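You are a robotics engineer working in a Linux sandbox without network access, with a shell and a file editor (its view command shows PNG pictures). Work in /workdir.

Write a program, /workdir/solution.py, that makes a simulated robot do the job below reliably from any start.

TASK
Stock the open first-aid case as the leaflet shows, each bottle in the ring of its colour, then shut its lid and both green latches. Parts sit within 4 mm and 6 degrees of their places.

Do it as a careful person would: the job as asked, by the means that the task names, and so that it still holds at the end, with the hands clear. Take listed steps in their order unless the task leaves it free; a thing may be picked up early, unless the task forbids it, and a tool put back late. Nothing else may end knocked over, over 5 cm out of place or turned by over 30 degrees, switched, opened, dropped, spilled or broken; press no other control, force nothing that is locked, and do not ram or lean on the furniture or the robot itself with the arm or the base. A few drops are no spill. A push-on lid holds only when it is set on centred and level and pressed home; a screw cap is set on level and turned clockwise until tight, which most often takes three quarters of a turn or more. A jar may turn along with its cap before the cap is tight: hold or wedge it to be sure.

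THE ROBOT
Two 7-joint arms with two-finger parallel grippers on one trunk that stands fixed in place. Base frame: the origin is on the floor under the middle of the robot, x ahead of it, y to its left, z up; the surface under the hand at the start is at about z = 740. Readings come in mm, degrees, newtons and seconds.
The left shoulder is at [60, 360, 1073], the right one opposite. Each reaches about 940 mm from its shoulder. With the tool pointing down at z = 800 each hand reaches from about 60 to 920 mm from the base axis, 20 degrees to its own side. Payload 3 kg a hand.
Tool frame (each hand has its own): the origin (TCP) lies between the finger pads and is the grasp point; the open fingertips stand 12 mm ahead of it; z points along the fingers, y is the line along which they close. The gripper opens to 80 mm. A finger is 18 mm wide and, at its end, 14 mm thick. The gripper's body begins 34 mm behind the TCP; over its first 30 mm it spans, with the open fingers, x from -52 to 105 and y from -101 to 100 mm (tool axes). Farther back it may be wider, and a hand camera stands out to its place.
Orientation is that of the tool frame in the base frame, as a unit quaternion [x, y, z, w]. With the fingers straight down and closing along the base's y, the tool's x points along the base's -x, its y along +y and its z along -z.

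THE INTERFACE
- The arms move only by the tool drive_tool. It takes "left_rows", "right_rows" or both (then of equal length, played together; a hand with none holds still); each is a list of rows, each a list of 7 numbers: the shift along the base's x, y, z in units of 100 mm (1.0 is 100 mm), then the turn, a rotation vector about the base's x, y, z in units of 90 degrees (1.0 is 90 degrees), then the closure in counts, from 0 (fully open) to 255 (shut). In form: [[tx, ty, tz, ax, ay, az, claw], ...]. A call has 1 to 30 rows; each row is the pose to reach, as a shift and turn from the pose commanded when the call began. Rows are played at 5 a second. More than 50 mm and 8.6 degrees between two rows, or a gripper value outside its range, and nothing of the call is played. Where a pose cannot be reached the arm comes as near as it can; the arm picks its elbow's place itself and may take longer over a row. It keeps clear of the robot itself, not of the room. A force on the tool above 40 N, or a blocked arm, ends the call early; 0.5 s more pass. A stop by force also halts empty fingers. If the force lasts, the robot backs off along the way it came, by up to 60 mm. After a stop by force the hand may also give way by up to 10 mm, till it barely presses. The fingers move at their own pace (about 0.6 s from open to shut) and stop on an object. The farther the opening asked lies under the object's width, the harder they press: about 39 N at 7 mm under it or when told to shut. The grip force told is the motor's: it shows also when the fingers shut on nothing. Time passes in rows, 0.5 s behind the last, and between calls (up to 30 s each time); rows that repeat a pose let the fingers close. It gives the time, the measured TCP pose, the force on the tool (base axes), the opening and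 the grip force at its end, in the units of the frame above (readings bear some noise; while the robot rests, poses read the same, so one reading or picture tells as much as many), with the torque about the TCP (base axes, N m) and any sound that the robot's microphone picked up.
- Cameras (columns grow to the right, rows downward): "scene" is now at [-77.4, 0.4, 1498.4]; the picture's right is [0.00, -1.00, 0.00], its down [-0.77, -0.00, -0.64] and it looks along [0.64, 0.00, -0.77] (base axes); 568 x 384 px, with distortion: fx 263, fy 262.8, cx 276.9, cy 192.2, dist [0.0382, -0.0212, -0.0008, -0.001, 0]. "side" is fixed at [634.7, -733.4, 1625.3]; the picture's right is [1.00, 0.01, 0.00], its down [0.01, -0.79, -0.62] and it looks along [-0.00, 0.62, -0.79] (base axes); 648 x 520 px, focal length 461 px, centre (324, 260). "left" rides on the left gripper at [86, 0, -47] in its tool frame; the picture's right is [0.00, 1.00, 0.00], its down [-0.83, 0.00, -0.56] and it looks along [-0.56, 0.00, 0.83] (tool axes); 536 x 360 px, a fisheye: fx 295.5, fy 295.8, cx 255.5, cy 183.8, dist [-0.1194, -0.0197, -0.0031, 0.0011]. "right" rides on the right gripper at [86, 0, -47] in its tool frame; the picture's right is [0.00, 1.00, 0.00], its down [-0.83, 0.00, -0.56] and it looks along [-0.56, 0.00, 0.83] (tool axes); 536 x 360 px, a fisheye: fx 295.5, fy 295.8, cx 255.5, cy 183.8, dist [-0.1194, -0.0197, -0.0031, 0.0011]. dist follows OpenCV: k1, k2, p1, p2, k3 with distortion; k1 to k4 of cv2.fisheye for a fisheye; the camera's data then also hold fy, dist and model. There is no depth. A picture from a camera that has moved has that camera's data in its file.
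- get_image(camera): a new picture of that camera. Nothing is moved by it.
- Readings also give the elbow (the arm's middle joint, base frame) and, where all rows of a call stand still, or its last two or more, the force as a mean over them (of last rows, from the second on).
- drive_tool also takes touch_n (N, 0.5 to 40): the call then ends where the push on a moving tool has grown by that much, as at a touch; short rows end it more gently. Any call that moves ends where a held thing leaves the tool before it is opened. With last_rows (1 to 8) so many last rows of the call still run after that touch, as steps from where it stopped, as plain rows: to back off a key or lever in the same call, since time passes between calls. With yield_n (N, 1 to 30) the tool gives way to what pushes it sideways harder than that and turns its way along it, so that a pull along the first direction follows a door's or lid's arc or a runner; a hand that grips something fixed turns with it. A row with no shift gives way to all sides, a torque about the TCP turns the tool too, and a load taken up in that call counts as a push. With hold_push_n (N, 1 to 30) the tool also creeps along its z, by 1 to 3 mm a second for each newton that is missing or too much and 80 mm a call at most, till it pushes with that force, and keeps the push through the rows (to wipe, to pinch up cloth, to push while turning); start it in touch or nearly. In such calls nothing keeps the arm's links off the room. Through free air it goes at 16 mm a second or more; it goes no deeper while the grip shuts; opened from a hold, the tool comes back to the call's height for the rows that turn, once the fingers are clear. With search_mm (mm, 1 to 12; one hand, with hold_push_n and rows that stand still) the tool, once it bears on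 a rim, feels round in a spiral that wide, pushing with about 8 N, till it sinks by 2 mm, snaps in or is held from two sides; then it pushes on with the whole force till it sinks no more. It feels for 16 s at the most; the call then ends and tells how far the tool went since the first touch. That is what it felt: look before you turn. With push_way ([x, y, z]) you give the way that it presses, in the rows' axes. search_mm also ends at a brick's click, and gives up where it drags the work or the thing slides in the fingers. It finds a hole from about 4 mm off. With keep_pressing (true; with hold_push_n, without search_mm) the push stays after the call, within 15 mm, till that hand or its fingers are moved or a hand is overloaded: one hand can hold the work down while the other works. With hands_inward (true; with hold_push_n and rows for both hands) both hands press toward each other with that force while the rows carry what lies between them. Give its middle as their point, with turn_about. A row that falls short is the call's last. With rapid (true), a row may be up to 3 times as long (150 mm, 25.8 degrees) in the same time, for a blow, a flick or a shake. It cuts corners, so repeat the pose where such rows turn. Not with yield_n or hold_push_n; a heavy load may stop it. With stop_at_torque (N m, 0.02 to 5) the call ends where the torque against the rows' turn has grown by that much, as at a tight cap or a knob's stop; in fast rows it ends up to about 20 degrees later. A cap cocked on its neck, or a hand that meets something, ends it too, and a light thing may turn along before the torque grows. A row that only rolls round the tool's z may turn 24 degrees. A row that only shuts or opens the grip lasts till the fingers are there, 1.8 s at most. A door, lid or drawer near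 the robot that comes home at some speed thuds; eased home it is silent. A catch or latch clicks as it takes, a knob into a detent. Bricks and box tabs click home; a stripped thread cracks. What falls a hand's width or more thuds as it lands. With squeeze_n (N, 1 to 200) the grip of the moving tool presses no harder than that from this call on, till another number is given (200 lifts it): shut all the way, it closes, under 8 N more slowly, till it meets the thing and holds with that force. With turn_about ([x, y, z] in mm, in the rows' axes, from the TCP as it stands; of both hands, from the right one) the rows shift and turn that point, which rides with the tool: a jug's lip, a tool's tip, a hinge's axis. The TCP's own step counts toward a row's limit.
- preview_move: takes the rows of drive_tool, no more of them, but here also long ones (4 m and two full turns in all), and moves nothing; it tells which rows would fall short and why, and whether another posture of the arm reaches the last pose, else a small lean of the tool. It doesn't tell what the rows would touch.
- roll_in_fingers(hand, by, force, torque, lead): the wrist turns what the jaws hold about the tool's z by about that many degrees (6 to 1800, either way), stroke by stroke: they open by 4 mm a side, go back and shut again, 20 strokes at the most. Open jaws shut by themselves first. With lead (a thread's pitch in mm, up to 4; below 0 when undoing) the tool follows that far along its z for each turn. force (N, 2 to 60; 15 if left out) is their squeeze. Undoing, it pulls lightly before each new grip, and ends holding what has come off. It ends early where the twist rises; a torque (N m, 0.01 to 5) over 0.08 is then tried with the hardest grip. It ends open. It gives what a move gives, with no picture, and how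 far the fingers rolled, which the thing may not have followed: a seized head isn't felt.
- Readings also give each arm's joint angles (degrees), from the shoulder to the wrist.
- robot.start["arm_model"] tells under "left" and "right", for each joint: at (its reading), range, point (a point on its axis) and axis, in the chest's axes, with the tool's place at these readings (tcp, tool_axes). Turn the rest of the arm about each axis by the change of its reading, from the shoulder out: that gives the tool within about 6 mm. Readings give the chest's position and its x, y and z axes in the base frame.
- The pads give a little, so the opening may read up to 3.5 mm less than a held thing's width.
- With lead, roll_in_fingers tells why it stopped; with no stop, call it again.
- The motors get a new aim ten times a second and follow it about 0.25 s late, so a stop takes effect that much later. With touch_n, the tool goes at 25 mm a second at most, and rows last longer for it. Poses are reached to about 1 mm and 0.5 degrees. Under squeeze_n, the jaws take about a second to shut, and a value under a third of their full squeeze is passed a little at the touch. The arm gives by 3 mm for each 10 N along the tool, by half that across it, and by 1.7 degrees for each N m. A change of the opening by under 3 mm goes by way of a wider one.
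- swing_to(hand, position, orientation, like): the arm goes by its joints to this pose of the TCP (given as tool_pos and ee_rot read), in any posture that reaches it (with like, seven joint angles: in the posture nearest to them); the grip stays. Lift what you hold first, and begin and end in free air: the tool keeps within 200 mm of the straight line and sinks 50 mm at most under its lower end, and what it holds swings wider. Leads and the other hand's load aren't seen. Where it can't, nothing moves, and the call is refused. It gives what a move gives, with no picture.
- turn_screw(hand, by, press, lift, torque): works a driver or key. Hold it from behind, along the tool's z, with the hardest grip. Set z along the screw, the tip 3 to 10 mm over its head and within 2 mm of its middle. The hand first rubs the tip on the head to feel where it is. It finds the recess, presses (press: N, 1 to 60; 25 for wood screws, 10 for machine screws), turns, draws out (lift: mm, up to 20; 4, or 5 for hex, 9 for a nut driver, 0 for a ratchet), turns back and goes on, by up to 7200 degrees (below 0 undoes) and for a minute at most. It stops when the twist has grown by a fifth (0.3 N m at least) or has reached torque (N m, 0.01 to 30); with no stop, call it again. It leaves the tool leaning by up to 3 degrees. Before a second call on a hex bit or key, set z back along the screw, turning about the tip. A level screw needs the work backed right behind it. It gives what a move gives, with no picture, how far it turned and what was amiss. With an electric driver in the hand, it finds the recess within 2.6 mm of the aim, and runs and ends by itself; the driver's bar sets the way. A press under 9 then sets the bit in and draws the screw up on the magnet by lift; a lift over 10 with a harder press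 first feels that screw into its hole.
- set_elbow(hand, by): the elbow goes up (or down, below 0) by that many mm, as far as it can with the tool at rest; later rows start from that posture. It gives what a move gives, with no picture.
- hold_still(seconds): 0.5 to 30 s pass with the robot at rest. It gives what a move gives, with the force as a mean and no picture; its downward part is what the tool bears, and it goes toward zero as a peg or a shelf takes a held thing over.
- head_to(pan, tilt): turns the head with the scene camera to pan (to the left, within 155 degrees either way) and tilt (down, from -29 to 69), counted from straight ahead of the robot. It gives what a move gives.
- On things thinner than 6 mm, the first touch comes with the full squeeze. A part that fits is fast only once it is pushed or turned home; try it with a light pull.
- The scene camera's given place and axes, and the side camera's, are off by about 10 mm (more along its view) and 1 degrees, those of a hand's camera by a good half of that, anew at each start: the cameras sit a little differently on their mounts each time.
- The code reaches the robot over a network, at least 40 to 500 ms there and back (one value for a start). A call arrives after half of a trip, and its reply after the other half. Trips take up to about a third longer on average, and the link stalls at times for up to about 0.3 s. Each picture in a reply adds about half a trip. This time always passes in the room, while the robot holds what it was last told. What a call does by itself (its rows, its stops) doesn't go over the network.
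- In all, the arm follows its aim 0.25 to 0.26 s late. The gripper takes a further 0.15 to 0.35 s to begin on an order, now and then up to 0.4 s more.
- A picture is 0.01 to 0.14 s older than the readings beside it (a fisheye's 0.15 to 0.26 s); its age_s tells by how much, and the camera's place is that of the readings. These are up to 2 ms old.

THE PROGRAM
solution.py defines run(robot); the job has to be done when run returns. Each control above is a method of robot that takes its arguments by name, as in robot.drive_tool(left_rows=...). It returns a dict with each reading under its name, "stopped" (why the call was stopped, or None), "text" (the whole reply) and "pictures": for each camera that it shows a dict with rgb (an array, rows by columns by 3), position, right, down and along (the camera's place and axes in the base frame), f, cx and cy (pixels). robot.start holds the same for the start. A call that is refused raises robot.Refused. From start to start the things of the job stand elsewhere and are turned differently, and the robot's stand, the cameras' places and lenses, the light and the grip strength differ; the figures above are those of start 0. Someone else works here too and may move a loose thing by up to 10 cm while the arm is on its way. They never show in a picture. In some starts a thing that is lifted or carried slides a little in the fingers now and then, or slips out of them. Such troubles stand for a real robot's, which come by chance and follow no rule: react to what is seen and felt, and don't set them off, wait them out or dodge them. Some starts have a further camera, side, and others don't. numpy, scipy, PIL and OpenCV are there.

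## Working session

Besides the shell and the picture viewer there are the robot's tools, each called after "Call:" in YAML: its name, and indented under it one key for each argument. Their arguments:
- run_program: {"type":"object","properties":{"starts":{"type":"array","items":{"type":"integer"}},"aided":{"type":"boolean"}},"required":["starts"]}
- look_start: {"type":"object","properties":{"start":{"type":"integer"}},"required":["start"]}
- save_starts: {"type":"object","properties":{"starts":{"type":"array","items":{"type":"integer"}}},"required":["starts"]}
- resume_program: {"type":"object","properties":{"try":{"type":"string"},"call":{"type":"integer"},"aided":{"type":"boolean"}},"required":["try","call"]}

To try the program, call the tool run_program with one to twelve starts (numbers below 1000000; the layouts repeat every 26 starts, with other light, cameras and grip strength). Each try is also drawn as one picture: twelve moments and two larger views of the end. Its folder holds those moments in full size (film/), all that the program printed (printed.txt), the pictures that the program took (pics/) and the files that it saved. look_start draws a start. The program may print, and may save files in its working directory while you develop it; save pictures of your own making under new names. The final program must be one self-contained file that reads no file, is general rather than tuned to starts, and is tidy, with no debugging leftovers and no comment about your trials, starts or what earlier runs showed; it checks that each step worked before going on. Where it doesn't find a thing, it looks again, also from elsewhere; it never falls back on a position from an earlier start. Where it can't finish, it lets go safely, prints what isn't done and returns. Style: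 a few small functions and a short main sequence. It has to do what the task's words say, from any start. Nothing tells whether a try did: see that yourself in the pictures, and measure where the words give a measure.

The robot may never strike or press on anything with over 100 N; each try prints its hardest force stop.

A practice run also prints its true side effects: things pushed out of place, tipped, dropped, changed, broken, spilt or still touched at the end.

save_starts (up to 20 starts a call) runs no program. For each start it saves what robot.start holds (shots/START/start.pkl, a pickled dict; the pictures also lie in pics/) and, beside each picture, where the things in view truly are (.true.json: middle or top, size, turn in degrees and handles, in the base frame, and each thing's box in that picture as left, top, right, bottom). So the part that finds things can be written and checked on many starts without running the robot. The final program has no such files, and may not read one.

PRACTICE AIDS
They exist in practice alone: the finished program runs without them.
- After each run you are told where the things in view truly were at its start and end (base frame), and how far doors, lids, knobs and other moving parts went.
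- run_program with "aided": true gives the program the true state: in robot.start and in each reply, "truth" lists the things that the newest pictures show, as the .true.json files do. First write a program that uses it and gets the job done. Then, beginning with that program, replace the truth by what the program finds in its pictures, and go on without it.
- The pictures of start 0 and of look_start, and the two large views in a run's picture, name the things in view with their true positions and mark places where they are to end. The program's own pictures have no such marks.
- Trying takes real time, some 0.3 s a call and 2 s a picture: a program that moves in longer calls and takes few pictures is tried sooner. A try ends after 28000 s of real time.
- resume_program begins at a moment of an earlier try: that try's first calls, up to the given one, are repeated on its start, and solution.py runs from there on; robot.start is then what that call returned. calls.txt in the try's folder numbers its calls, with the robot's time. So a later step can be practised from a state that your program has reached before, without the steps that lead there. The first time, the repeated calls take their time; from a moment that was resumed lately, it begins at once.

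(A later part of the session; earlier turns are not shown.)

```bash
cd /workdir && cat src/g_plan.py src/i_way.py
```

```text
# ---------------------------------------------------------------- planning moves

def tightness(room):
    return 12 / (np.maximum(room, 0) + 1)


def best_postures(space, pose):
    """The cost and posture of the easiest few clear ways to hold the tool at a pose."""
    postures = space.arm.chain.postures(pose)
    costs = space.arm.awkwardness(postures) + abs(postures - space.arm.posture).max(1) / 200
    easiest = np.argsort(costs)[:40]
    if not len(easiest):
        return []
    rooms = space.link_room(postures[easiest])
    costs = costs[easiest] + tightness(rooms / 2)
    return [(costs[index], postures[easiest[index]]) for index in np.argsort(costs) if rooms[index] > 0][:5:2]


def lifts(space, posture):
    """Clear paths up from a posture, to several heights, with their lengths."""
    chain = space.arm.chain
    pose = chain.tool(posture)
    inward = unit((chain.shoulder - pose[:3, 3]) * [1, 1, 0])
    enough = min(space.room(posture[None], -99) - 1, 2)
    found = [(0, posture[None])]
    for height in (50, 110, 180, 260, 350):
        for back in (0, 50, 120) * bool(pose[2, 3] + height < TABLE + 560):
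            path = chain.follow(posture, shift(*(UP * height + inward * back)) @ pose)
            if path is not None and space.room(path[::-2], enough) >= enough:
                found.append((height + back, path))
                break
    return found


def crossings(ups, downs, chance):
    """Ways to try from any of some paths up to any of some paths down, each with the room it should have:
    straight across at first, then by a detour."""
    ways = [(up, down) for (_, up), (_, down) in sorted(product(ups, downs), key=lambda way: way[0][0] + way[1][0])]
    for enough, (up, down) in product((AMPLE, 12, 5), ways):
        yield enough, up, [up[-1], down[-1]], down
    for enough in np.linspace(15, 1, 200):
        up, down = ways[chance.integers(len(ways))]
        detour = up[-1] + (down[-1] - up[-1]) * chance.uniform(0, 1, 7) + chance.normal(0, 10, 7)
        yield enough, up, [up[-1], detour, down[-1]], down


def through(stops, weights):
    """Postures on the way through some others, after the first; the larger the weights of the joints, the more."""
    return np.vstack([np.linspace(start, end, int(norm((end - start) * weights)) + 2)[1:] for start, end in zip(stops, stops[1:])])


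def clear_ways(space, posture):
    """Clear ways to a posture, lowest first: a path up, postures to swing through, and a path down."""
    arm = space.arm
    for enough, up, stops, down in crossings(lifts(space, arm.posture), lifts(space, posture), arm.chance):
        path = np.vstack([stops[0], through(stops, np.array([6, 5, 5, 5, 3, 3, 1.5]) / 10)])
        if arm.chain.slack(stops[1]) > 1 and space.room(path, enough) >= enough:
            yield up, through(stops, np.array([2, 2, 2, 2, 2, 2, 1]) / 170), down


def travel(space, posture):
    """Takes the arm to a posture by the lowest clear way, or by others where the robot balks at it."""
    arm, space = space.arm, space.beside(space.arm.other.posture)
    for skipped in (0, 1, 3, 8, 0):
        ways = list(islice(clear_ways(space, posture), skipped + 1))
        if not ways:
            break
        up, stops, down = ways[-1]
        with suppress(Balked):
            arm.move(*[arm.chain.tool(top) for top in up[1:][-1:]])
            for stop in stops:
                arm.swing(stop, insist=skipped == 8)
            return arm.move(*[arm.chain.tool(end) for end in down[:-1][:1]])
    arm.shunned.append(posture)
    raise Trouble("there is no clear way for the arm")


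def go_to(space, poses):
    """Takes the tool to the first of some poses that it can get to."""
    space = space.beside(space.arm.other.posture)
    for pose in poses:
        if pose is space.arm.pose:
            return None
        for _, posture in best_postures(space, pose)[:1]:
            if space.room(posture[None], 15) >= 15:
                return travel(space, posture)
    raise Trouble("the arm cannot get there")


class Approach:
    """A way into a tool pose: the shifts from the pose to pass and the postures on the way, outermost first."""

    def __init__(self, cost, shifts=(), postures=(), twin=None):
        self.cost, self.shifts, self.postures, self.twin = cost, shifts, postures, twin

    def __bool__(self):
        return len(self.shifts) > 0


def way_out(space, loaded, pose, posture, shifts):
    """The room and the postures on a way out of a pose. The load counts after the first leg."""
    room, postures = AMPLE, [posture]
    for step in [shifts[0] * 0.8 + shifts[-1] * 0.2] + [shifts[-1] + UP * height for height in range(0, 280, 45)]:
        room = min(room, loaded.hand_room(shift(*step) @ pose)) if room > 0 else room
    for index, step in enumerate(shifts):
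        path = space.arm.chain.follow(postures[-1], shift(*step) @ pose) if room > 0 else None
        if path is None:
            return -1, None
        room = min(room, (loaded if index else space).room(path[1:]))
        postures += list(path[1:])
    return room, np.array(postures)


def best_approach(space, loaded, options, exits, bound):
    """The cheapest approach to any of some options, each a cost, a tool pose and the twin it is for."""
    best = Approach(bound)
    starts = [(cost + effort, pose, twin, posture) for cost, pose, twin in options
              for effort, posture in best_postures(space, pose)]
    for cost, pose, twin, posture in sorted(starts, key=lambda start: start[0])[:18]:
        for detour, shifts in exits(pose):
            if cost + detour + 1.5 < best.cost and next(space.patience, None):
                room, postures = way_out(space, loaded, pose, posture, shifts)
                if room > 0 and cost + detour + tightness(room) < best.cost:
                    best = Approach(cost + detour + tightness(room), shifts[::-1], postures[::-1], twin)
    return best


def within_reach(arm, pose, roll=8):
    """Whether the arm reaches a pose that points down, with the jaws no more than roll degrees off the level."""
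    return pose[2, 2] < -0.4 and abs(pose[2, 1]) < np.sin(np.radians(roll)) and len(arm.chain.postures(pose)) > 0


RELEASE, HOPELESS = 3.6, 70.0


def pick_opening(width):
    return min(width + (16 if width < 40 or 50 < width < 54 else 10), 80)


def load_points(item, grip):
    """Points on an item in the frame of the tool that grips it."""
    return moved(inv(grip.pose), item.shape.skin[::3])


def plan_pick(space, item, grip, takes, bound):
    """The approach to a grip on an item, taken in any of some ways. It is first lifted out of what it stands in."""
    def exits(pose):
        aside = [turn(z=yaw)[:3, 0] * far + UP * 22 for far in (70, 130) for yaw in range(0, 360, 45)]
        ways = [(0, UP * 47), (1, pose[:3, 2] * -70), *[(3, step) for step in aside if item.base is None]]
        return [(cost, [first, first + step]) for cost, step in ways]

    first = UP * (28 if item.base is None else max(TABLE + 100 - item.skin[:, 2].min(), 28))
    empty, loaded = space.with_hand(pick_opening(grip.width)), space.with_hand(grip.width, load_points(item, grip))
    takes = [(cost, item.pose @ twin @ grip.pose, twin) for cost, twin in takes]
    rooms = [(empty.hand_room(take[1]), *take) for take in takes if within_reach(space.arm, take[1], 55)]
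    options = [(cost + tightness(room), pose, twin) for room, cost, pose, twin in rooms if room > 0.5]
    return best_approach(empty, loaded, options, exits, bound)


def release_height(space, item, width, pose):
    """How far above a tool pose the fingers first have room to let go, and that room; None if too high."""
    empty = space.with_hand(width + RELEASE)
    if empty.hand_room(shift(z=item.drop) @ pose) > 0.4:
        for height in range(0, item.drop + 1, 2):
            room = empty.hand_room(shift(z=height) @ pose)
            if room > 0.4:
                return height + max(3 - room, 0) * (height > 0), room
    return None


def plan_place(space, item, grip, frame, berths, bound=HOPELESS):
    """The approach for letting an item go over any of some berths in a frame."""
    def exits(pose):
        return [(0, [UP * max(TABLE + 125 - moved(pose, loaded.load)[:, 2].min(), 60)])]

    loaded, options = space.with_hand(grip.width, load_points(item, grip)), []
    for berth in berths:
        pose = frame @ berth @ grip.pose
        release = within_reach(space.arm, pose) and release_height(space, item, grip.width, pose)
        if release:
            options.append((release[0] / 4 + tightness(release[1]) / 3, shift(z=release[0]) @ pose, berth))
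    return best_approach(space.with_hand(grip.width + RELEASE), loaded, options, exits, bound)


def plan_fetch(space, item, grips, takes, direct, bound):
    """The best of some grips on an item and the approach to it, or None. A direct grip also suits the item's seat."""
    best = None
    for grip in grips:
        if grip.cost + 7 > bound:
            break
        if space.with_hand(pick_opening(grip.width)).clears(moved(inv(grip.pose), item.shape.skin)):
            pick, cost = plan_pick(space, item, grip, takes, bound - grip.cost - 3), grip.cost
            if pick and direct:
                place = plan_place(space, item, grip, item.host.pose, item.berths, bound - cost - pick.cost)
                cost, pick = cost + place.cost, place and pick
            if pick:
                pick.cost += cost
                best, bound = (grip, pick), pick.cost - 1
    return best


def cross_holds(item):
    """Ways to close the jaws across a piece of an item: a point in it, a direction, the width there,
    and how far the fingertips may reach past the point."""
    (x, y, _), (length, breadth, height) = item.shape.middle, item.shape.size
    if item.round and height < 60:
        yield from [(item.shape.middle, UP * end, height, -6) for end in SIDES]
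    whole = [block("", x, y, (0, height), length / 2, breadth / 2)[1]] * (not item.round)
    for x, y, low, high, half_x, half_y, corner, _ in np.unique([*item.shape.pieces, *whole], axis=0):
        halves, is_disc = np.array([half_x, half_y, (high - low) / 2]), corner == half_x
        for across in [twin[:3, 0] for twin in ROUND] if is_disc else [*np.eye(3), *-np.eye(3)]:
            width, free = 2 * (corner if is_disc else abs(across) @ halves), UP if is_disc else 1 - abs(across)
            if width < 72 and high - low > 3:
                for point in product(*[spread(-span, span, 16) for span in np.maximum(halves - 8, 0) * free]):
                    yield np.add(point, (x, y, (low + high) / 2)), across, width, min(halves[free > 0].min() / 2, 6)


def rough_grips(space, item):
    """Grips on any piece of an item that the hand has room for, however it lies."""
    down = -item.pose[2, :3]
    for (point, across, width, depth), pitch in product(cross_holds(item), range(-60, 61, 15)):
        if abs(across @ down) < (0.2 if item.round else 0.8):
            aside = unit(np.cross(across, down))
            pose = posed(np.c_[aside, across, np.cross(aside, across)], point) @ turn(y=pitch) @ shift(z=depth - 12)
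            if (space.with_hand(pick_opening(width)).hand_room(item.pose @ pose) > 0.5
                    and space.with_hand(width + 4.5).clears(moved(inv(pose), item.shape.skin))):
                yield Grip((pitch / 25) ** 2 + abs(across @ down) * 10 + norm(point - item.shape.middle) / 12, pose, width)


def stances(item, grip):
    """The poses in which an item can be stood on the table by a grip; none if the hand would have to point up or aside."""
    lie = min((item.lies[0] @ twin for twin in item.twins), key=lambda lie: abs((lie @ grip.pose)[2, 1]) + (lie @ grip.pose)[2, 2])
    tool = lie @ grip.pose
    fits = tool[2, 2] < -0.45 and abs(tool[2, 1]) < 0.135 and lowest(np.r_[HAND_BOXES, [CAMERA_BOX], FINGER_BOXES], tool) > 3
    return [twin @ lie for twin in ROUND] * int(fits)


def proper_grips(space, item):
    return [grip for grip in item.grips if stances(item, grip)], item.takes


def any_grips(space, item):
    """All grips on an item as it lies, and how to take them. Those by which it can be stood up are cheaper."""
    grips = [grip._replace(cost=grip.cost + 10 * (not stances(item, grip)) + 8 * (item.round and abs(grip.pose[2, 1])))
             for grip in rough_grips(space, item)]
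    return sorted(grips, key=lambda grip: grip.cost), [(0, np.eye(4))]


def direct_grips(space, item):
    return item.grips, item.takes


def second_grips(space, item, grip):
    """The proper grips that the other hand has room for while an item is held by a grip, cheapest first."""
    first, second = moved(grip.pose, hand_shape(pick_opening(grip.width)).skin), space.with_hand(pick_opening(item.grips[0].width))
    for (cost, pose, width), twin in product(item.grips, item.twins[::1 + 2 * item.round]):
        pose = twin @ pose
        if (angle(pose[:3, 2], grip.pose[:3, 2]) > 65 and second.clears(moved(inv(pose), first), 8)
                and second.clears(moved(inv(pose), item.shape.skin))):
            yield Grip(cost, pose, width)


def plan_stroke(spaces, options):
    """The cheapest way to pass a row of tool poses, each in its own space, from 75 mm over the first on.
    Each option is a cost, the poses and the twin it is for."""
    best, arm = Approach(HOPELESS), spaces[0].arm
    for cost, poses, twin in options:
        if cost + 4 < best.cost and all(space.hand_room(pose) > 1 for space, pose in zip(spaces, poses)):
            for _, posture in best_postures(spaces[0], shift(z=75) @ poses[0]):
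                postures, room = [posture], AMPLE
                for space, pose in zip(spaces, poses):
                    path = arm.chain.follow(postures[-1], pose) if room > 1 else None
                    room = -1 if path is None else min(room, space.room(path[-1:]))
                    postures += [] if path is None else [path[-1]]
                total = cost + arm.awkwardness(np.array(postures)).max() + tightness(room)
                if room > 1 and total < best.cost:
                    best = Approach(total, [UP * 75, UP * 20], postures, twin)
    return best


# ---------------------------------------------------------------- making way

WALL_GRIPS = pitched([(0, shift(-38, -81.85, 81) @ twin @ downward()) for twin in TWO_WAYS], 3)[:10]
WALL_OPENING = 12


def slide_path(start, end):
    step = step_to(start, end)
    return [nudged(start, step * share) for share in spread(0, 1, 1 / (norm(step * [1, 1, 0, 0, 0, 4]) / 15 + 1))]


def case_stands(world, fixed):
    """The poses that the case can be slid to, nearest first, each with the loose items that are in the way.
    Those with none come first."""
    start, kit = world.case.pose, world.kit()
    own = cKDTree(moved(inv(start), np.vstack([world.case.skin, world.lid.skin])))
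    loose = [item for item in world.solids(*kit, *fixed) if isinstance(item, Item)]
    groups = [np.vstack([world.furniture] + [part.skin[::5] for part in world.solids(*kit, *loose)])] + [item.skin[::5] for item in loose]
    points, firsts = np.vstack(groups), np.cumsum([0] + [len(group) for group in groups[:-1]])

    def gaps(pose):
        return np.minimum.reduceat(own.query(moved(inv(pose), points), distance_upper_bound=25)[0], firsts)

    least, crowded = np.minimum(gaps(start) - 1, 15), []
    steps = [np.array([x, y, 0, 0, 0, yaw]) for x, y, yaw in product(range(-320, 161, 40), range(-200, 201, 40), range(-60, 61, 20))]
    for step in sorted(steps, key=lambda step: norm(step * [1, 1, 0, 0, 0, 4]))[1:]:
        pose = nudged(start, step)
        handy = max(norm((pose[:3, 3] - arm.chain.shoulder)[:2]) for arm in world.arms) < 770
        if handy and world.on_table(moved(pose, CASE.rims[:, :3]), 20).all() and gaps(pose)[0] > 15:
            hit = np.any([gaps(between) < least for between in slide_path(start, pose)], axis=0)
            if not hit.any():
                yield pose, []
            elif not hit[0]:
                crowded.append((pose, [item for item, is_hit in zip(loose, hit[1:]) if is_hit]))
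    yield from sorted(crowded, key=lambda stand: sum(norm(item.shape.size) for item in stand[1]))


def plan_slide(world, arm, goal):
    """The approach to the case's front wall by which an arm can slide it to a pose."""
    path = slide_path(world.case.pose, goal)[:-1:3] + [goal]
    spaces = []
    for pose in path + [goal]:
        with world.supposing(pose):
            spaces.append(world.space(arm).with_hand(WALL_OPENING))
    grips = [(cost, shift(z=2 * world.tray.seated) @ grip) for cost, grip, _ in WALL_GRIPS]
    return plan_stroke(spaces, [(cost, [pose @ grip for pose in path + [shift(z=90) @ goal]], grip) for cost, grip in grips])


def access_test(world, items):
    """A test of whether the case, where it stands, lets an arm get at one of some items; None if it never would."""
    def has_access():
        spaces = {arm: Space(arm, np.vstack([part.skin[::2] for part in kit])) for arm in world.arms}
        return any(spaces[arm].with_hand(pick_opening(width)).room(pick.postures[::-3], 12) >= 12 for arm, width, pick in picks)

    kit, picks = world.kit(), []
    for item, arm in product([item for item in items if item not in kit], world.arms):
        space = world.space(arm, item, *kit)
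        grips, takes = (any_grips if item.tilt > 10 else direct_grips)(space, item)
        plans = ((arm, grip.width, plan_pick(space, item, grip, takes, 30 + grips[0].cost - grip.cost)) for grip in grips)
        picks += islice((plan for plan in plans if plan[2]), 6)
    return has_access if picks else None


def plan_way(world, suits, fixed):
    """Seeks a stand for the case that suits, without disturbing some fixed items. Gives the items that are
    in the way, the stand, and the arm and approach for sliding it there; or None."""
    deadline = time.process_time() + 100
    for pose, in_the_way in case_stands(world, fixed):
        with world.supposing(pose):
            suitable = suits()
        for arm in world.arms_for(world.case.middle) * suitable:
            approach = plan_slide(world, arm, pose)
            if approach:
                return in_the_way, pose, arm, approach
        if time.process_time() > deadline:
            break
    return None
```

```bash
cd /workdir && cat src/k_stock.py src/l_shut.py src/m_main.py
```

```text
# ---------------------------------------------------------------- stocking the case

def seek_case(world):
    """Finds the case again, with what is in it, from new sides each time."""
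    case, aside = world.case, (0, 35, -35)[world.case.searches % 3]
    views = [view for arm in world.arms if not arm.held for view in looks_at(world, arm, [
        (case.middle, (yaw + aside) * arm.mirror, 68, 500) for yaw in (-40, 25, 90)])]
    case.searches += 1
    if views:
        last, colours, found = case.pose, ColourMap(views, case.middle[:2] + [[-330], [330]]), []
        for case.pose in [last, *colours.guesses(world.kit_shape(), np.eye(4), yaw_of(last) + np.arange(-48, 49, 4), world.on_table, 3)]:
            found.append((rating(case, views, world.solids(case), FLAT * 2), case.pose))
        score, pose = max(found, key=lambda guess: guess[0])
        case.pose, case.lost = (pose, False) if score > 0.2 else (last, True)
        log("seek", case, views, score, step_to(last, pose))


def sights_round(world, arm, point, aside):
    """Four sights of a point from as many sides, where nothing of the case hides it."""
    toward = np.degrees(np.arctan2(*(point - arm.chain.shoulder)[1::-1]))
    sights = [(point, toward + aside + yaw, dip, 330) for yaw, dip in zip(range(-110, 111, 10), cycle((55, 66, 78)))]
    eyes = [(arm.looking(*sight) @ arm.mount)[:3, 3] for sight in sights]
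    sights = [sight for sight, eye in zip(sights, eyes)
              if not any(part.hides(eye, point[None] + UP * 20)[0] for part in (world.case, world.lid))] or sights
    return [sights[index] for index in np.unique(np.linspace(0, len(sights) - 1, 4).astype(int))]


def seek(world, items):
    """Looks for lost items: first where they last were, then all over the table; from new sides each time."""
    for item in [item for item in items if item.offset is not None]:
        centre = np.r_[item.middle[:2], TABLE + 25]
        arm = world.arms_for(centre)[0]
        views = looks_at(world, arm, sights_round(world, arm, centre, (0, 25, -25)[item.searches % 3]))
        if world.in_case(centre, 40):
            spot(world, world.case, views)
        if views:
            locate(world, item, views, centre)
    if any(item.lost for item in items):
        aside = (40, -40, 0)[items[0].searches % 3]
        views = [view for arm in world.arms for view in looks_at(world, arm, table_sights(arm, aside))]
        colours = ColourMap(views, WORKTOP, [world.case, world.lid])
        if world.rack.offset is None:
            find_rack(world, colours, 0.25)
        find_items(world, colours, [item for item in items if item.lost], False, 0.15)
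        log("sweep", items[0], views, [item.name for item in items if item.lost])
    for item in items:
        item.searches = (item.searches + 1) * item.lost


def fetch(world, items, choice):
    """Picks up the first of some items that there is a way to by a choice of grips. Tells whether there was one."""
    for bound, rank, item in product((HOPELESS,) if choice is any_grips else (18, 45), (0, 1), items):
        arm = world.arms_for(item.middle)[rank]
        space = world.space(arm, item)
        plan = plan_fetch(space, item, *choice(space, item), choice is direct_grips, bound)
        if plan:
            log("plan", item, [], arm.side, choice.__name__[:-6], plan[1].cost, plan[0].pose[:3, 3])
            park(world, arm.other)
            pick_up(world, arm, item, *plan)
            return True
    return False


def make_way(world, suits, fixed=()):
    """Slides the case to a stand that suits, or sets aside a thing that keeps it from that."""
    plan = suits and plan_way(world, suits, fixed)
    if plan:
        in_the_way, goal, arm, approach = plan
        log("way", world.case, [], [item.name for item in in_the_way], step_to(world.case.pose, goal))
        if not in_the_way:
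            park(world, arm.other)
            slide_case(world, goal, arm, approach)
        elif fetch(world, in_the_way, proper_grips):
            own = moved(inv(world.case.pose), np.vstack([world.case.skin, world.lid.skin])[::20])
            set_aside(world, world.carrier(), [moved(pose, own) for pose in slide_path(world.case.pose, goal)])
    return bool(plan)


def near_seat(item):
    """Whether an item is a pack that only needs to be drawn onto its seat."""
    return item.shape in (CARTON, WIPES) and item.base is item.host and item.tilt < 4 and item.offset[2, 3] < 7 and item.miss()[0] < 25


def shove_steps(world, item):
    """The steps by which an item that lies flat may be drawn: onto its seat, into the middle of the case, or nearer the robot."""
    upright = abs(item.pose[2, :3]) > 0.99
    if item.round or item.shoves > 3 or item.skin[:, 2].min() > TABLE + 7 or not upright.any() or item.shape.size[~upright].min() < 25:
        return []
    if near_seat(item):
        return [min((step_to(item.pose, item.host.pose @ item.seat @ twin) for twin in item.twins), key=norm) * [1, 1, 0, 0, 0, 1]]
    if item.base:
        steps = [-world.case.pose[:3, 0] * np.clip(moved(inv(world.case.pose), item.middle)[0], -40, 40)]
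    else:
        inward = unit((world.arms_for(item.middle)[0].chain.shoulder - item.middle) * [1, 1, 0])
        steps = [unit((world.case.middle - item.middle) * [1, 1, 0]) * 45] + [moved(turn(z=yaw), inward) * 45 for yaw in (0, 35, -35)]
    tree, body = world.space(world.arms[0], item).tree, item.skin[item.skin[:, 2] > item.skin[:, 2].min() + 2.5]
    return [np.r_[step, 0, 0, 0] for step in steps if norm(step) > 10 and tree.query(body + step)[0].min() > (0 if item.base else 6)][:2]


def shove(world, items):
    """Draws the first of some items that can be to a better place. Tells whether there was one."""
    return any(drag(world, arm, item, step) for item in items for step in shove_steps(world, item) for arm in world.arms_for(item.middle))


def review(world):
    """Looks into the case from above with both hands, and measures it and the items in sight anew."""
    views = [view for arm in world.arms for view in looks_at(world, arm, [
        (world.case.middle, yaw_of(world.case.pose) + 90 + 35 * arm.mirror, 78, 350)])]
    world.case.lost = not spot(world, world.case, views)
    if world.case.lost:
        raise Trouble("the case is not where it was")
    for item in world.items:
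        if item.seated and any(in_sight(world, item, view) for view in views):
            guess, others = world.stand_in(item)
            score = track(guess, views, others, flat_freedom(item)) * agreement(guess, views, others) ** 0.5
            log("review", item, views, score, guess.miss())
            if score < 0.2 or guess.miss()[0] > (3.2 if near_seat(item) else 6):
                item.pose, item.seated, item.lost = guess.pose, False, score < 0.2 or not near_seat(item)


def deliver(world, arm, waiting):
    """Puts the held item in if its turn has come and the grip suits. Else it is set aside for a better grip,
    or changes hands if it cannot be stood up."""
    item = arm.held
    if item.doubted:
        park(world, arm.other)
        show_load(world, arm)
    park(world, arm.other)
    approach = item in waiting and item.tries < 2 and plan_place(world.space(arm), item, item.grip, item.host.pose, item.berths)
    handover = not approach and not stances(item, item.grip) and plan_handover(world, arm)
    if approach:
        put_in(world, arm, approach)
    elif handover:
        hand_over(world, arm, *handover)
    else:
        set_aside(world, arm)


def get_at(world, items):
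    """Does the simplest thing that brings one of some items nearer to its seat. Tells whether there was any."""
    return (shove(world, filter(near_seat, items)) or fetch(world, items, direct_grips)
            or fetch(world, items, proper_grips) or fetch(world, [item for item in items if item.tilt > 10], any_grips)
            or shove(world, items) or make_way(world, access_test(world, items), items) or fetch(world, items, any_grips))


def advance(world, waiting):
    """Takes one step toward stocking some waiting items. What lies astray in the case comes first."""
    lost, found = [item for item in world.items if item.lost], [item for item in waiting if not item.lost]
    astray = [item for item in found if item.base]
    if world.carrier():
        deliver(world, world.carrier(), waiting)
    elif any(item.searches == 0 for item in lost):
        seek(world, lost)
    elif not (get_at(world, astray) or get_at(world, [item for item in found if item not in astray])):
        for item in found:
            item.lost = True
        seek(world, lost + found)
        if not any(item.seated for item in waiting):
            raise Trouble(f"the {waiting[0].name} cannot be found or got at")


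# ---------------------------------------------------------------- shutting the case

LATCH_WIDTH, FOLDED = 45, -6
FINGERTIP_PATH = [(-17, 45), (-19, -5), (-17, -17), (-9, -23), (-2, -24), (-22, -15), (-25, 50)]


def leaning(best_lean, asides):
    """Costs and turns of the tool in the case's frame, with the fingers leaning toward the hinge; cheapest first."""
    return sorted([(abs(lean - best_lean) / 8 + abs(aside) / 8, turn(y=aside) @ downward(-90, -lean) @ twin)
                   for lean, aside, twin in product(range(0, 61, 5), asides, TWO_WAYS)], key=lambda option: option[0])


def look_at_case(world):
    """Measures the case, its lid and its latches anew from the front."""
    middle = np.mean([part.middle for part in (world.case, *world.latches)], axis=0)
    views = [view for arm in world.arms for view in looks_at(world, arm, [
        (middle, yaw_of(world.case.pose) + 90 + 40 * arm.mirror, 58, 380)])]
    world.case.lost = not spot(world, world.case, views, enough=0.1)
    if world.case.lost:
        raise Trouble("the case is not where it was")
    log("lid", world.case, views, find_lid(world, views), world.lid_angle, np.array(world.latch_angles))
    find_lid(world, views)


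def pinch_pose(world, index, lid_angle, hand):
    """Where the tool holds a latch by its sides as the lid comes down. The latch turns outward meanwhile;
    below a lid angle of zero it folds back."""
    latch_angle = np.interp(lid_angle, (FOLDED, 0, world.lid_angle * 0.75, world.lid_angle), (65, 100, 100, world.latch_angles[index]))
    latch = HINGE @ turn(x=-max(lid_angle, 0)) @ shift(80 * SIDES[index]) @ LATCH_PIVOT @ turn(x=-latch_angle)
    return world.case.pose @ shift(*moved(latch, (0, 0, -25))) @ hand @ shift(z=-3)


def plan_lid(world, arm):
    angles, spaces = np.linspace(world.lid_angle, FOLDED, 8), []
    for lid_angle in angles:
        with world.supposing(world.case.pose, max(lid_angle, 0)):
            spaces.append(world.space(arm, *world.latches).with_hand(pick_opening(LATCH_WIDTH)))
    return plan_stroke(spaces, [(cost, [pinch_pose(world, index, lid_angle, hand) for lid_angle in angles], (index, hand))
                                for cost, hand in leaning(15, [0]) for index in (0, 1)])


def lower_lid(world):
    """Takes the lid by a latch and eases it down."""
    arm, approach = min(((arm, plan_lid(world, arm)) for arm in world.arms), key=lambda plan: plan[1].cost)
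    if not approach:
        raise Trouble("the lid cannot be got at")
    index, hand = approach.twin
    park(world, arm.other)
    arm.jaws(pick_opening(LATCH_WIDTH))
    travel(world.space(arm), approach.postures[0])
    view = arm.look()
    spot(world, world.case, [view], LIKELY_STILL)
    if agreement(world.latches[index], [view], []) < 0.1:
        raise Trouble("the latch is not where it was")
    poses = [pinch_pose(world, index, lid_angle, hand) for lid_angle in np.arange(FOLDED, world.lid_angle, 3)[::-1]]
    arm.move(pinch_pose(world, index, world.lid_angle, hand), pace=5, rest=2, touch_n=4)
    arm.jaws(0, squeeze=6)
    log("pinch", world.case, [view], arm.side, approach.cost, arm.width, agreement(world.latches[index], [view], []))
    if abs(arm.width - LATCH_WIDTH) < 4 and not arm.drive(*poses[:-5], pace=6, touch_n=15):
        arm.drive(*poses[-5:], pace=1.5, touch_n=10)
    log("home", world.case, [], moved(inv(world.case.pose), arm.pose[:3, 3]), arm.width)
    arm.jaws(pick_opening(LATCH_WIDTH))
    arm.move(shift(z=60) @ arm.aim, pace=8)
    find_lid(world, [arm.look()])


def fingertip_poses(world, index, hand):
    """The tool poses that take the fingertips' leading edge round a latch's pivot, and away again."""
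    pivot = world.case.pose @ HINGE @ shift(80 * SIDES[index]) @ LATCH_PIVOT
    corners = moved(hand, list(product((-9, 9), (-14, 14), [12])))
    _, ahead, above = corners[corners[:, 1].argmax()]
    return [pivot @ shift(0, y - ahead, z - above) @ hand for y, z in FINGERTIP_PATH]


def plan_latch(world, arm, index):
    space = world.space(arm, world.latches[index]).with_hand(0)
    return plan_stroke([space] * len(FINGERTIP_PATH), [(cost, fingertip_poses(world, index, hand), hand)
                                                        for cost, hand in leaning(28, (0, 15, -15, 30, -30, 42, -42))])


def can_shut(world):
    """Whether there is a way to lower the lid where the case stands, and then to shut each latch."""
    with world.supposing(world.case.pose, 0):
        latches = all(any(plan_latch(world, arm, index).cost < 10 for arm in world.arms) for index in (0, 1))
    return latches and any(plan_lid(world, arm) for arm in world.arms)


def shut_latch(world, index):
    """Folds a latch down with the fingertips till it snaps over its catch."""
    arm, approach = min(((arm, plan_latch(world, arm, index)) for arm in world.arms), key=lambda plan: plan[1].cost)
    if not approach:
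        raise Trouble("a latch cannot be got at")
    park(world, arm.other)
    travel(world.space(arm), approach.postures[0])
    arm.jaws(0)
    poses = fingertip_poses(world, index, approach.twin)
    arm.move(poses[0], pace=5, touch_n=5)
    arm.clicks = 0
    world.pressed[index] = not arm.drive(*poses[1:-2], pace=3, rest=2, touch_n=7) or arm.clicks > 0
    if arm.clicks:
        world.latch_angles[index] = 0
    log("latch", world.case, [], arm.side, approach.cost, arm.clicks, step_to(arm.pose, poses[-3]))
    arm.move(*poses[-2:], pace=8)


# ---------------------------------------------------------------- the job

def regroup(world):
    """After trouble: notes what has left the fingers, lifts the hands a little and looks round."""
    for arm in world.arms:
        if arm.held and not holds(arm, arm.held.width):
            arm.held.put_on(None)
            arm.held.lost, arm.held = True, None
        elif arm.held:
            arm.held.doubted = True
        if arm.pose[2, 3] < TABLE + 200:
            ways = lifts(world.space(arm), arm.posture)
            arm.drive(arm.chain.tool(ways[1][1][-1]) if ways[1:] else shift(z=25) @ arm.pose, pace=5, touch_n=10)
            watch_table(world, arm.look())


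def undone(world):
    """What is still to do, in words."""
    return ([f"placing the {item.name}" for item in world.items if not item.seated]
            + ["shutting the lid"] * (world.lid_angle > 2)
            + [f"shutting the {('left', 'right')[index]} latch" for index in world.open_latches()])


def take_step(world):
    """Does the next thing: stocking in the leaflet's order, then the lid, then the latches."""
    waiting = next(filter(None, ([item for item in step if not item.seated] for step in world.steps)), None)
    if world.case.lost:
        seek_case(world)
    elif waiting:
        advance(world, waiting)
        upcoming = next((item for item in world.items if not item.seated), None)
        if upcoming not in waiting and upcoming in (world.tray, None):
            review(world)
        if upcoming is None:
            look_at_case(world)
    else:
        if world.lid_angle <= 2:
            shut_latch(world, min(world.open_latches(), key=lambda index: world.pressed[index]))
        elif can_shut(world) or not make_way(world, lambda: can_shut(world)):
            lower_lid(world)
        look_at_case(world)


def work(world):
    """Takes step after step till all is done, or too many have brought nothing."""
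    fewest, idle = np.inf, 0
    while undone(world) and idle < 24:
        fewest, idle = (len(undone(world)), 0) if len(undone(world)) < fewest else (fewest, idle + 1)
        try:
            take_step(world)
        except Trouble as trouble:
            log("TROUBLE", world.case, [], str(trouble))
            idle += 1
            regroup(world)


def withdraw(world):
    """Sets down what is still held, and takes both hands away."""
    for arm in sorted(world.arms, key=lambda arm: bool(arm.held)):
        if arm.held:
            set_aside(world, arm)
        park(world, arm)


def run(robot):
    world = World(robot)
    log("world", world, [])
    try:
        take_stock(world, meet_the_case(world))
        log("stock", world.case, [], [item.name for item in world.items if item.lost], world.lid_angle)
        work(world)
        withdraw(world)
    except Trouble as trouble:
        print("Stopped:", trouble)
    print("Not done: " + ", ".join(undone(world)) if undone(world) else "The case is stocked and latched.")
```

```bash
cd /workdir && cat src/j_handle.py
```

```text
# ---------------------------------------------------------------- handling one item

IN_HAND = np.array([4, 0.3, 4, 0.4, 4, 0.4])
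MEETING_GAP = 150
SLIDES = list(product((0, 6, 12, 18, -6, -12, -18), (0, 8, -8, 16, -16)))


def flat_freedom(part):
    upright = part.round and abs(part.pose[2, 2]) > 0.5
    return FLAT * [1, 1, 1, 1, 1, 0.001 if upright else 1]


def spot(world, part, views, tries=ANEW, enough=0.2):
    """Measures anew a part that rests on something. Tells whether it is still about where it was."""
    def fit(aside, bonus):
        guess, others = world.stand_in(part)
        guess.pose = shift(*aside) @ part.pose
        share = track(guess, views, others, flat_freedom(part), tries=tries)
        return share * agreement(guess, views, others) ** 0.5 * bonus, guess.pose

    if not views:
        return False
    fits = [fit((0, 0), 1)]
    if fits[0][0] < (0.33 if part is world.case else 0.45) and tries is not STILL:
        fits += [fit(aside, 0.7) for aside in product((-10, 0, 10), repeat=2) if any(aside)]
    score, pose = max(fits, key=lambda fit: fit[0])
    before = part.pose  # log
    if score >= enough:
        part.pose = pose
    log("spot", part, views, score, step_to(before, pose))
    return score >= enough


def in_sight(world, part, view):
    """Whether a picture should show a good deal of a part."""
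    return len(view.edges(part, world.solids(part) + [world.lid])[0]) > min(0.6 * len(part.shape.rims), 60)


def watch_table(world, view, *but):
    """Marks as lost the items on the table that a picture should show and doesn't."""
    for item in world.items:
        if not item.lost and item.base is None and item not in but and norm(view.eye - item.middle) < 350:
            if in_sight(world, item, view):
                score = agreement(item, [view], world.solids(item) + [world.lid])
                if score < 0.3:
                    log("watch", item, [view], score)
                item.lost = score < 0.05


def watch_hosts(world, item, views, tries=ANEW):
    """Measures anew what an item is to go into."""
    for host in dict.fromkeys([world.case, item.host]):
        if any(in_sight(world, host, view) for view in views):
            if not spot(world, host, views, tries if host is world.case else STILL) and tries is not STILL:
                world.case.lost = True
                raise Trouble(f"the {host.name} is not where it was")


def fit_load(world, arm, views, far=False):
    """The share of the held item's edges that the pictures show, and its pose: sought near where it was,
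    or as far as it may have slid and turned in the fingers. The fewer edges show, the more a new pose has to gain."""
    item, others, axes = arm.held, world.solids(arm.held), arm.pose[:3, :3]
    starts, fits = [item.pose], []
    if far:
        hunt = Hunt(views, item.shape, others)
        starts += hunt.guesses(item.centred, (20, 0, 20, 0, 25, 0), axes, 3)
        starts += [arm.pose @ shift(*axes[2] * [-sunk, 0, -sunk]) @ turn(y=turned) @ item.offset for sunk, turned in SLIDES]
    for start in starts:
        guess = copy(item)
        guess.pose = start
        share, gap = track(guess, views, others, IN_HAND, axes), item.gap_to(guess.pose)
        count = sum(len(view.edges(guess, others)[0]) for view in views)
        doubt = min(gap / 5, 1) * 1.4 / np.sqrt(count + 1) + min(gap / 400, 0.08)
        fits.append((share - doubt + (hunt.gain(guess.pose) if far else 0), share - min(gap / 80, 0.08), guess.pose))
    _, share, pose = max(fits, key=lambda fit: fit[0])
    log("load", item, views, fits[0][1], share, step_to(item.offset, inv(arm.pose) @ pose))
    return share, pose


def holds(arm, width):
    return abs(arm.width + 1 - width) < min(4, width * 0.6)


def come_to(world, arm, part, grip, approach):
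    """Brings the tool to a grip on a part, looking at the part on the way in."""
    travel(world.space(arm), approach.postures[0])
    planned = part.centred
    for step in approach.shifts:
        arm.move(shift(*step) @ part.pose @ grip, pace=5, rest=1, touch_n=5)
        view = arm.look()
        part.lost = not spot(world, part, [view])
        watch_table(world, view, part)
        if part.lost or norm(step_to(planned, part.centred)) > 7:
            raise Trouble(f"the {part.name} is not where it was")
    part.lost = bool(arm.drive(part.pose @ grip, pace=3, rest=2, touch_n=4))
    if part.lost:
        raise Trouble(f"the fingers did not get to the {part.name}")


def take_hold(world, arm, item, grip):
    """Shuts the fingers on an item, and notes how it sits in them. Tells whether they have it."""
    arm.jaws(0)
    view = arm.look()
    if not holds(arm, grip.width):
        log("missed", item, [view], arm.width)
        arm.jaws(pick_opening(grip.width))
        return False
    seen = inv(arm.pose) @ item.pose
    meant = min((inv(twin @ grip.pose) for twin in item.twins), key=lambda pose: norm(step_to(pose, seen)))
    item.pose = arm.pose @ nudged(meant, step_to(meant, seen) * [1, 0, 1, 0, 1, 0])
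    item.imprint, arm.held = view.imprint(item, world.solids(item)), item
    item.put_on(arm)
    item.width, item.seated, item.doubted, item.tries, item.shoves = grip.width, False, False, 0, 0
    log("grip", item, [view], arm.width, step_to(meant, seen), len(item.imprint[0]))
    return True


def pick_up(world, arm, item, grip, approach):
    arm.jaws(pick_opening(grip.width))
    come_to(world, arm, item, approach.twin @ grip.pose, approach)
    item.lost = not take_hold(world, arm, item, grip)
    if item.lost:
        raise Trouble(f"the fingers missed the {item.name}")
    first, *rest = [shift(*step) @ arm.aim for step in approach.shifts[::-1]]
    arm.move(first, pace=4)
    arm.move(*rest, pace=10)


def entry_height(space, item, goal):
    """How far above a pose an item that is lowered first comes close to anything."""
    near = space.points[space.tree.query_ball_point(moved(goal, item.shape.middle), norm(item.shape.size) / 2 + 70)]
    return next((height for height in range(90, 0, -2)
                 if item.shape.distance(moved(inv(shift(z=height) @ goal), near)).min() < 3.2), 0)


def side_poses(world, arm):
    """The poses from which the other arm's camera would see a held item from its side, best first."""
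    item, helper = arm.held, arm.other
    screens = [Part("hand", hand_shape(item.width), arm.pose), world.case, *world.latches]
    rims = moved(item.pose, item.shape.rims[::4, :3])

    def worth(pose):
        eye, along = (pose @ helper.mount)[:3, [3, 2]].T
        clear = ~np.any([part.hides(eye, rims) for part in screens], axis=0) * (1 - world.lid.hides(eye, rims) / 2)
        broadside = abs(unit(eye - item.middle) @ arm.pose[:3, 1])
        return clear.mean() * broadside * (angle(along, item.middle - eye) < 22) * 300 / norm(eye - item.middle)

    toward = np.degrees(np.arctan2(*(item.middle - helper.chain.shoulder)[1::-1]))
    poses = [helper.looking(item.middle, toward + aside, dip, distance)
             for distance, dip, aside in product((280, 340, 400), (45, 32), range(-100, 101, 20))]
    rated = [(worth(helper.pose) * 1.5, helper.pose)] + [(worth(pose), pose) for pose in poses]
    return [pose for value, pose in sorted(rated, key=lambda pair: -pair[0]) if value > 0.06]


def side_views(world, arm):
    """A picture of what an arm holds, taken by the other arm and lined up on the case; none if there is no way to."""
    helper, known = arm.other, world.case.pose
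    try:
        go_to(world.space(helper), side_poses(world, arm))
    except Trouble:
        return []
    view = helper.look()
    if in_sight(world, world.case, view):
        world.case.lost = not spot(world, world.case, [view], enough=0.12)
        log("side", arm.held, [view], step_to(known, world.case.pose))
        if world.case.lost:
            raise Trouble("the case is not where it was")
        if world.case.gap_to(known) < 4:
            view.tool = known @ inv(world.case.pose) @ view.tool
        if world.case.gap_to(known) < (4 if arm.held is world.tray else 12):
            world.case.pose = known
    return [view]


def watch_load(world, arm, tries=STILL):
    """Measures the held item's hosts, and how it sits in the fingers. The other arm looks too if the item
    seems to have slid, is too thin to tell, or hides the case."""
    item, views, hides = arm.held, [arm.look()], arm.held is world.tray
    if not holds(arm, item.width):
        raise Trouble(f"the {item.name} has slipped out")
    if not hides:
        watch_hosts(world, item, views, tries)
    if item.width < 5:
        views = []
    else:
        share, pose = fit_load(world, arm, views)
        if share > 0.5 and item.gap_to(pose) < 1.5:
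            item.pose = pose if len(item.imprint[0]) > 600 else item.pose
            if hides and tries is not STILL:
                side_views(world, arm)
            return
    sides = side_views(world, arm)
    share, pose = fit_load(world, arm, views + sides, far=True) if views + sides else (0, item.pose)
    if share > 0.3:
        item.pose, item.imprint = pose, None
        item.imprint = views and views[0].imprint(item, world.solids(item))


def show_load(world, arm):
    """Holds an item up in free air, and measures from several sides how it sits in the fingers."""
    item, helper = arm.held, arm.other
    item.doubted = False
    go_to(world.space(arm), [shift(x, -80 * arm.mirror, TABLE + height) @ downward(yaw)
                             for height, x, yaw in product((280, 360, 440), (450, 550), (0, 25, -25))])
    views = [arm.look()]
    with suppress(Trouble):
        for _ in range(2):
            go_to(world.space(helper), [pose for pose in side_poses(world, arm)
                                        if all(norm((pose - view.tool)[:3, 3]) > 140 for view in views)])
            views.append(helper.look())
    item.imprint = None
    share, pose = fit_load(world, arm, views, far=True)
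    if share > 0.3:
        item.pose = pose
    item.imprint = views[0].imprint(item, world.solids(item)) if item.width >= 5 else None


def way_off(arm, tare):
    """Presses the held item a little on what it has met, and gives a small level step away from that."""
    arm.drive(shift(z=-0.8) @ arm.aim, rest=1)
    force, torque = arm.weigh() - tare
    foot = UP * (arm.held.skin[:, 2].min() - arm.pose[2, 3]) / 1000
    away = force - np.cross(UP, torque - np.cross(foot, force)) / 0.08
    log("met", arm.held, [], (inv(arm.held.host.pose) @ arm.held.pose)[:3, 3], *[row @ arm.held.host.pose[:3, :3] for row in (force, torque * 10, away)])
    return np.r_[unit(away[:2]) * 0.7, 0, 0, 0, np.clip(torque[2] * 4, -0.2, 0.2)] * (norm(force) > 0.5)


def feel_down(arm, goal, entry):
    """Lowers the tool toward a goal, slowly round the height of entry. Where the held item meets
    something it is eased off that. Gives how far aside the goal was moved for it."""
    tare, aside = arm.weigh(), np.zeros(6)
    for _ in range(5):
        end, height = nudged(goal, aside), (arm.aim - goal)[2, 3]
        if not arm.drive(shift(z=np.clip(entry - 9, 0, max(height - 5, 0))) @ end, pace=0.6, touch_n=1.6):
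            arm.drive(end, pace=2, rest=1, touch_n=3)
        height = (arm.pose - goal)[2, 3]
        if height < 3.5 or not holds(arm, arm.held.width):
            break
        aside += way_off(arm, tare)
        arm.move(shift(z=height + 2) @ end, shift(z=height + 2) @ nudged(goal, aside), pace=1, rest=4)
    return aside


def insert(world, arm, berth):
    """Lowers the held item into its host, till the pictures show it where it can be let go, or else well inside."""
    item, planned, aside = arm.held, arm.held.offset, np.zeros(6)

    def over(height):
        return shift(z=height) @ nudged(item.host.pose @ berth @ inv(item.offset), aside)

    watch_load(world, arm, LIKELY_STILL)
    entry = entry_height(world.space(arm), item, item.host.pose @ berth)
    for slack in (0, 0, entry - 7, entry - 7):
        release = release_height(world.space(arm), item, item.width, item.host.pose @ berth @ inv(item.offset))
        if not release or norm(step_to(planned, item.offset)[3:]) > 5:
            raise Trouble(f"the grip on the {item.name} no longer suits")
        top, end = max(entry, release[0]), release[0] or -1
        arm.move(over(top + 4), pace=5, rest=2, touch_n=3)
        watch_load(world, arm)
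        arm.move(over(top + 3), pace=1, rest=3, touch_n=3)
        aside += feel_down(arm, over(end), entry - end)
        watch_load(world, arm)
        log("down", item, [], entry, end, aside, (arm.pose - over(end))[2, 3], item.gap_to(over(end) @ item.offset))
        if (item.skin - moved(over(release[0]) @ item.offset, item.shape.skin))[:, 2].max() < max(slack - release[0], 5):
            return
        arm.move(shift(z=4) @ arm.aim, pace=2)
    raise Trouble(f"the {item.name} does not go in")


def let_go(world, arm, base, offset):
    """Opens the fingers as far as there is room, and lifts them clear. The item comes to rest at an offset in a base."""
    item, space = arm.held, world.space(arm)
    item.base, item.offset, arm.held = base, offset, None
    arm.jaws(item.width + next((more for more in (14, 8) if space.with_hand(item.width + more).hand_room(arm.pose) > 2.5), RELEASE))
    arm.move(shift(z=30) @ arm.aim, pace=4)


def inspect(world, item, views):
    """Measures an item that should rest in its host: level on its seat, or else higher or tilted.
    It is lost if it is not about there."""
    others, seat, fits = world.solids(item), item.pose, []
    for height, freedom, bonus in [(0, flat_freedom(item), 0.15), *[(height, LOOSE, 0) for height in range(0, 25, 6)]]:
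        item.pose = shift(z=height) @ seat
        fits.append((track(item, views, others, freedom) + bonus, item.pose))
        if fits[0][0] > 0.7:
            break
    share, item.pose = max(fits, key=lambda fit: fit[0])
    item.lost = share < 0.4 or agreement(item, views, others) < 0.1
    item.check_seat()
    log("insp", item, views, fits[0][0] - 0.15, share, step_to(inv(item.host.pose) @ seat, item.offset), item.miss(), agreement(item, views, others))


def put_in(world, arm, approach):
    """Takes the held item to its seat, and looks at how it sits there."""
    item = arm.held
    item.tries += 1
    travel(world.space(arm), approach.postures[0])
    insert(world, arm, approach.twin)
    let_go(world, arm, item.host, approach.twin)
    views = [arm.look()]
    arm.move(shift(z=45) @ arm.aim, pace=12)
    views.append(arm.look())
    watch_hosts(world, item, views)
    inspect(world, item, views)
    if item.seated:
        item.offset = approach.twin


def spare_spots(world, arm, item, lies, taken):
    """Free spots on the table well within an arm's reach, the roomiest and nearest first, each
    with those of some ways to lie for which it has room."""
    spots = table_grid([(260, -500), (820, 560)], cell=20).reshape(-1, 3)
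    things = cKDTree(np.vstack([world.space(arm, item).points[::3], *taken])[:, :2])
    rooms = things.query(spots[:, :2])[0] - np.median(item.shape.size) / 2
    reaches = norm((spots - arm.chain.shoulder)[:, :2], axis=1)
    costs = norm(spots - item.middle, axis=1) / 8 - np.minimum(rooms, 40 + item.shape.size.max() / 2) + np.maximum(reaches - 680, 0)
    fit = (rooms > 10) & (reaches > 300) & (reaches < 770) & world.on_table(spots, item.shape.size.max() / 2 + 40)
    for spot in spots[fit][np.argsort(costs[fit])]:
        roomy = [lie for lie in lies if things.query((moved(lie, item.shape.rims[::3, :3]) + spot)[:, :2])[0].min() > 10]
        if roomy:
            yield shift(*spot), roomy


def set_aside(world, arm, taken=()):
    """Sets the held item down on a free spot of the table, off some points that are taken; upright if the grip allows."""
    item, space, hanging = arm.held, world.space(arm), downward() @ arm.held.offset
    height = max(-moved(hanging, item.shape.skin)[:, 2].min(), 12.5)
    lies = stances(item, item.grip) or [twin @ shift(z=height) @ hanging for twin in ROUND]
    for frame, roomy in islice(spare_spots(world, arm, item, lies, taken), 25):
        approach = plan_place(space, item, item.grip, frame, roomy)
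        if approach:
            travel(space, approach.postures[0])
            watch_load(world, arm)
            pose = frame @ approach.twin @ item.grip.pose
            if not arm.drive(shift(z=6) @ pose, pace=5, touch_n=4):
                arm.drive(shift(z=-2) @ pose, pace=1.5, touch_n=3)
            let_go(world, arm, None, frame @ approach.twin)
            return
    raise Trouble(f"there is no free spot for the {item.name}")


def plan_meeting(spaces, tools):
    """The cost for two arms to come straight ahead to two tool poses, and the postures that they start from."""
    cost, paths = 0, []
    for space, tool in zip(spaces, tools):
        back = tool @ shift(z=-MEETING_GAP)
        starts = best_postures(space, back) if min(space.hand_room(tool), space.hand_room(back)) >= AMPLE else []
        paths.append(space.arm.chain.follow(starts[0][1], tool) if starts else None)
        if paths[-1] is None or space.link_room(paths[-1]).min() < 10:
            return np.inf, None
        cost += space.arm.awkwardness(paths[-1]).max() + (tool[2, 3] - TABLE) / 200
    room = min(space.beside(other[-1]).link_room(own[0])[0] for space, own, other in zip(spaces, paths, paths[::-1]))
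    return cost if room > 12 else np.inf, [path[0] for path in paths]


def plan_handover(world, giver):
    """The grip that the other hand is to take on a held item, the item's pose for that, and the arms' postures before."""
    item, chance = giver.held, giver.chance
    spaces = world.space(giver), world.space(giver.other, item)
    grips = [grip._replace(cost=grip.cost + plan_place(spaces[1], item, grip, item.host.pose, item.berths, 30).cost)
             for grip in islice(second_grips(spaces[1], item, item.grip), 30)]
    meetings = []
    for grip in sorted(grips, key=lambda grip: grip.cost)[:4] * 600:
        place = chance.uniform((380, -150, TABLE + 180), (620, 150, TABLE + 450))
        pose = posed(Rotation.random(None, chance).as_matrix(), place)
        tools = pose @ item.grip.pose, pose @ grip.pose
        if all(tool[2, 2] < 0.15 and tool[1, 2] * space.arm.mirror > 0.2 for space, tool in zip(spaces, tools)):
            cost, postures = plan_meeting(spaces, tools)
            meetings += [(cost + grip.cost, grip, pose, postures)] if cost < HOPELESS else []
    log("meet", item, [], len(grips), len(meetings), min([meeting[0] for meeting in meetings], default=0))
    return min(meetings, key=lambda meeting: meeting[0])[1:] if meetings else None


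def hand_over(world, giver, grip, pose, postures):
    """Passes the held item to the other hand."""
    item, taker, views = giver.held, giver.other, []
    taker.jaws(pick_opening(grip.width))
    travel(world.space(giver), postures[0])
    giver.move(pose @ item.grip.pose, pace=15)
    travel(world.space(taker), postures[1])
    for back in (MEETING_GAP, 60):
        taker.move(item.pose @ grip.pose @ shift(z=-back), pace=8, touch_n=5)
        views.append(taker.look())
    share, pose = fit_load(world, giver, views + [giver.look()], far=item.shape.size.min() > 5)
    item.pose, opening = pose if share > 0.3 else item.pose, pick_opening(item.width)
    leaver = taker
    if holds(giver, item.width) and not taker.drive(item.pose @ grip.pose @ shift(z=-30), item.pose @ grip.pose, pace=3, rest=2, touch_n=4):
        if take_hold(world, taker, item, grip):
            giver.held, leaver, item.doubted = None, giver, True
            giver.jaws(opening)
    leaver.move(leaver.aim @ shift(z=-MEETING_GAP), pace=8)
    if leaver is taker:
        raise Trouble(f"the {item.name} did not change hands")


def slide_case(world, goal, arm, approach):
    """Pinches the case's front wall and slides it over the table."""
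    arm.jaws(WALL_OPENING)
    come_to(world, arm, world.case, approach.twin, approach)
    arm.jaws(0)
    world.case.put_on(arm)
    stopped = arm.drive(*[pose @ approach.twin for pose in slide_path(world.case.pose, goal)], pace=5, rest=2, touch_n=25)
    world.case.put_on(None)
    log("slid", world.case, [], arm.width, stopped)
    arm.jaws(WALL_OPENING)
    arm.move(shift(z=90) @ arm.aim, pace=8)
    world.case.lost = not spot(world, world.case, [arm.look()])


def plan_drag(space, item, goal):
    """The approach by which a fingertip can press on an item and follow it to a goal, and the opening for that."""
    shape = item.shape
    tops = shape.skin[shape.normals @ item.pose[2, :3] > 0.98]
    spots = np.array([tops[near].mean(0) for near in cKDTree(tops).query_ball_point(tops[::len(tops) // 24 + 1], 12)])
    middle = shape.middle + item.pose[2, :3] * shape.size / 2
    for points, opening, pitch in [([middle], 0, 0), (spots, 0, 0), (spots, 80, 0), (spots, 0, 20), (spots, 0, 40)]:
        hand, options = space.with_hand(opening), []
        for point, twin in product(moved(item.pose, points), ROUND):
            pose = shift(*point) @ twin @ downward(0, pitch) @ shift(0, opening * 0.58, -12)
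            pose = shift(z=point[2] + 3 - lowest(hand.fingers, pose)) @ pose
            room = min(hand.hand_room(pose), hand.hand_room(goal @ inv(item.pose) @ pose))
            if room > 3.5 and hand.clears(moved(inv(pose), item.skin)):
                options.append((tightness(room) + norm(point - item.middle) / 15, pose, inv(item.pose) @ pose))
        approach = best_approach(hand, hand, options, lambda _: [(0, [UP * 60]), (1, [UP * 25])], HOPELESS)
        if approach:
            break
    return approach, opening


def drag(world, arm, item, step):
    """Presses a fingertip on an item and draws it along by a step. Tells whether there was a way to."""
    motion = nudged(item.centred, step) @ inv(item.centred)
    approach, opening = plan_drag(world.space(arm, item), item, motion @ item.pose)
    if approach:
        park(world, arm.other)
        arm.jaws(opening)
        item.shoves += 1
        come_to(world, arm, item, approach.twin, approach)
        arm.drive(shift(z=-6) @ arm.aim, pace=0.7, touch_n=3)
        stopped = arm.drive(motion @ shift(z=-2) @ arm.pose, pace=max(norm(step) / 15, 1), rest=2)
        log("drag", item, [], step, stopped)
        item.nudge(step)
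        arm.move(shift(*approach.shifts[0]) @ arm.aim, pace=8)
        views = [arm.look()]
        if item.base:
            watch_hosts(world, item, views)
        item.lost = not spot(world, item, views)
        item.check_seat()
    return bool(approach)
```

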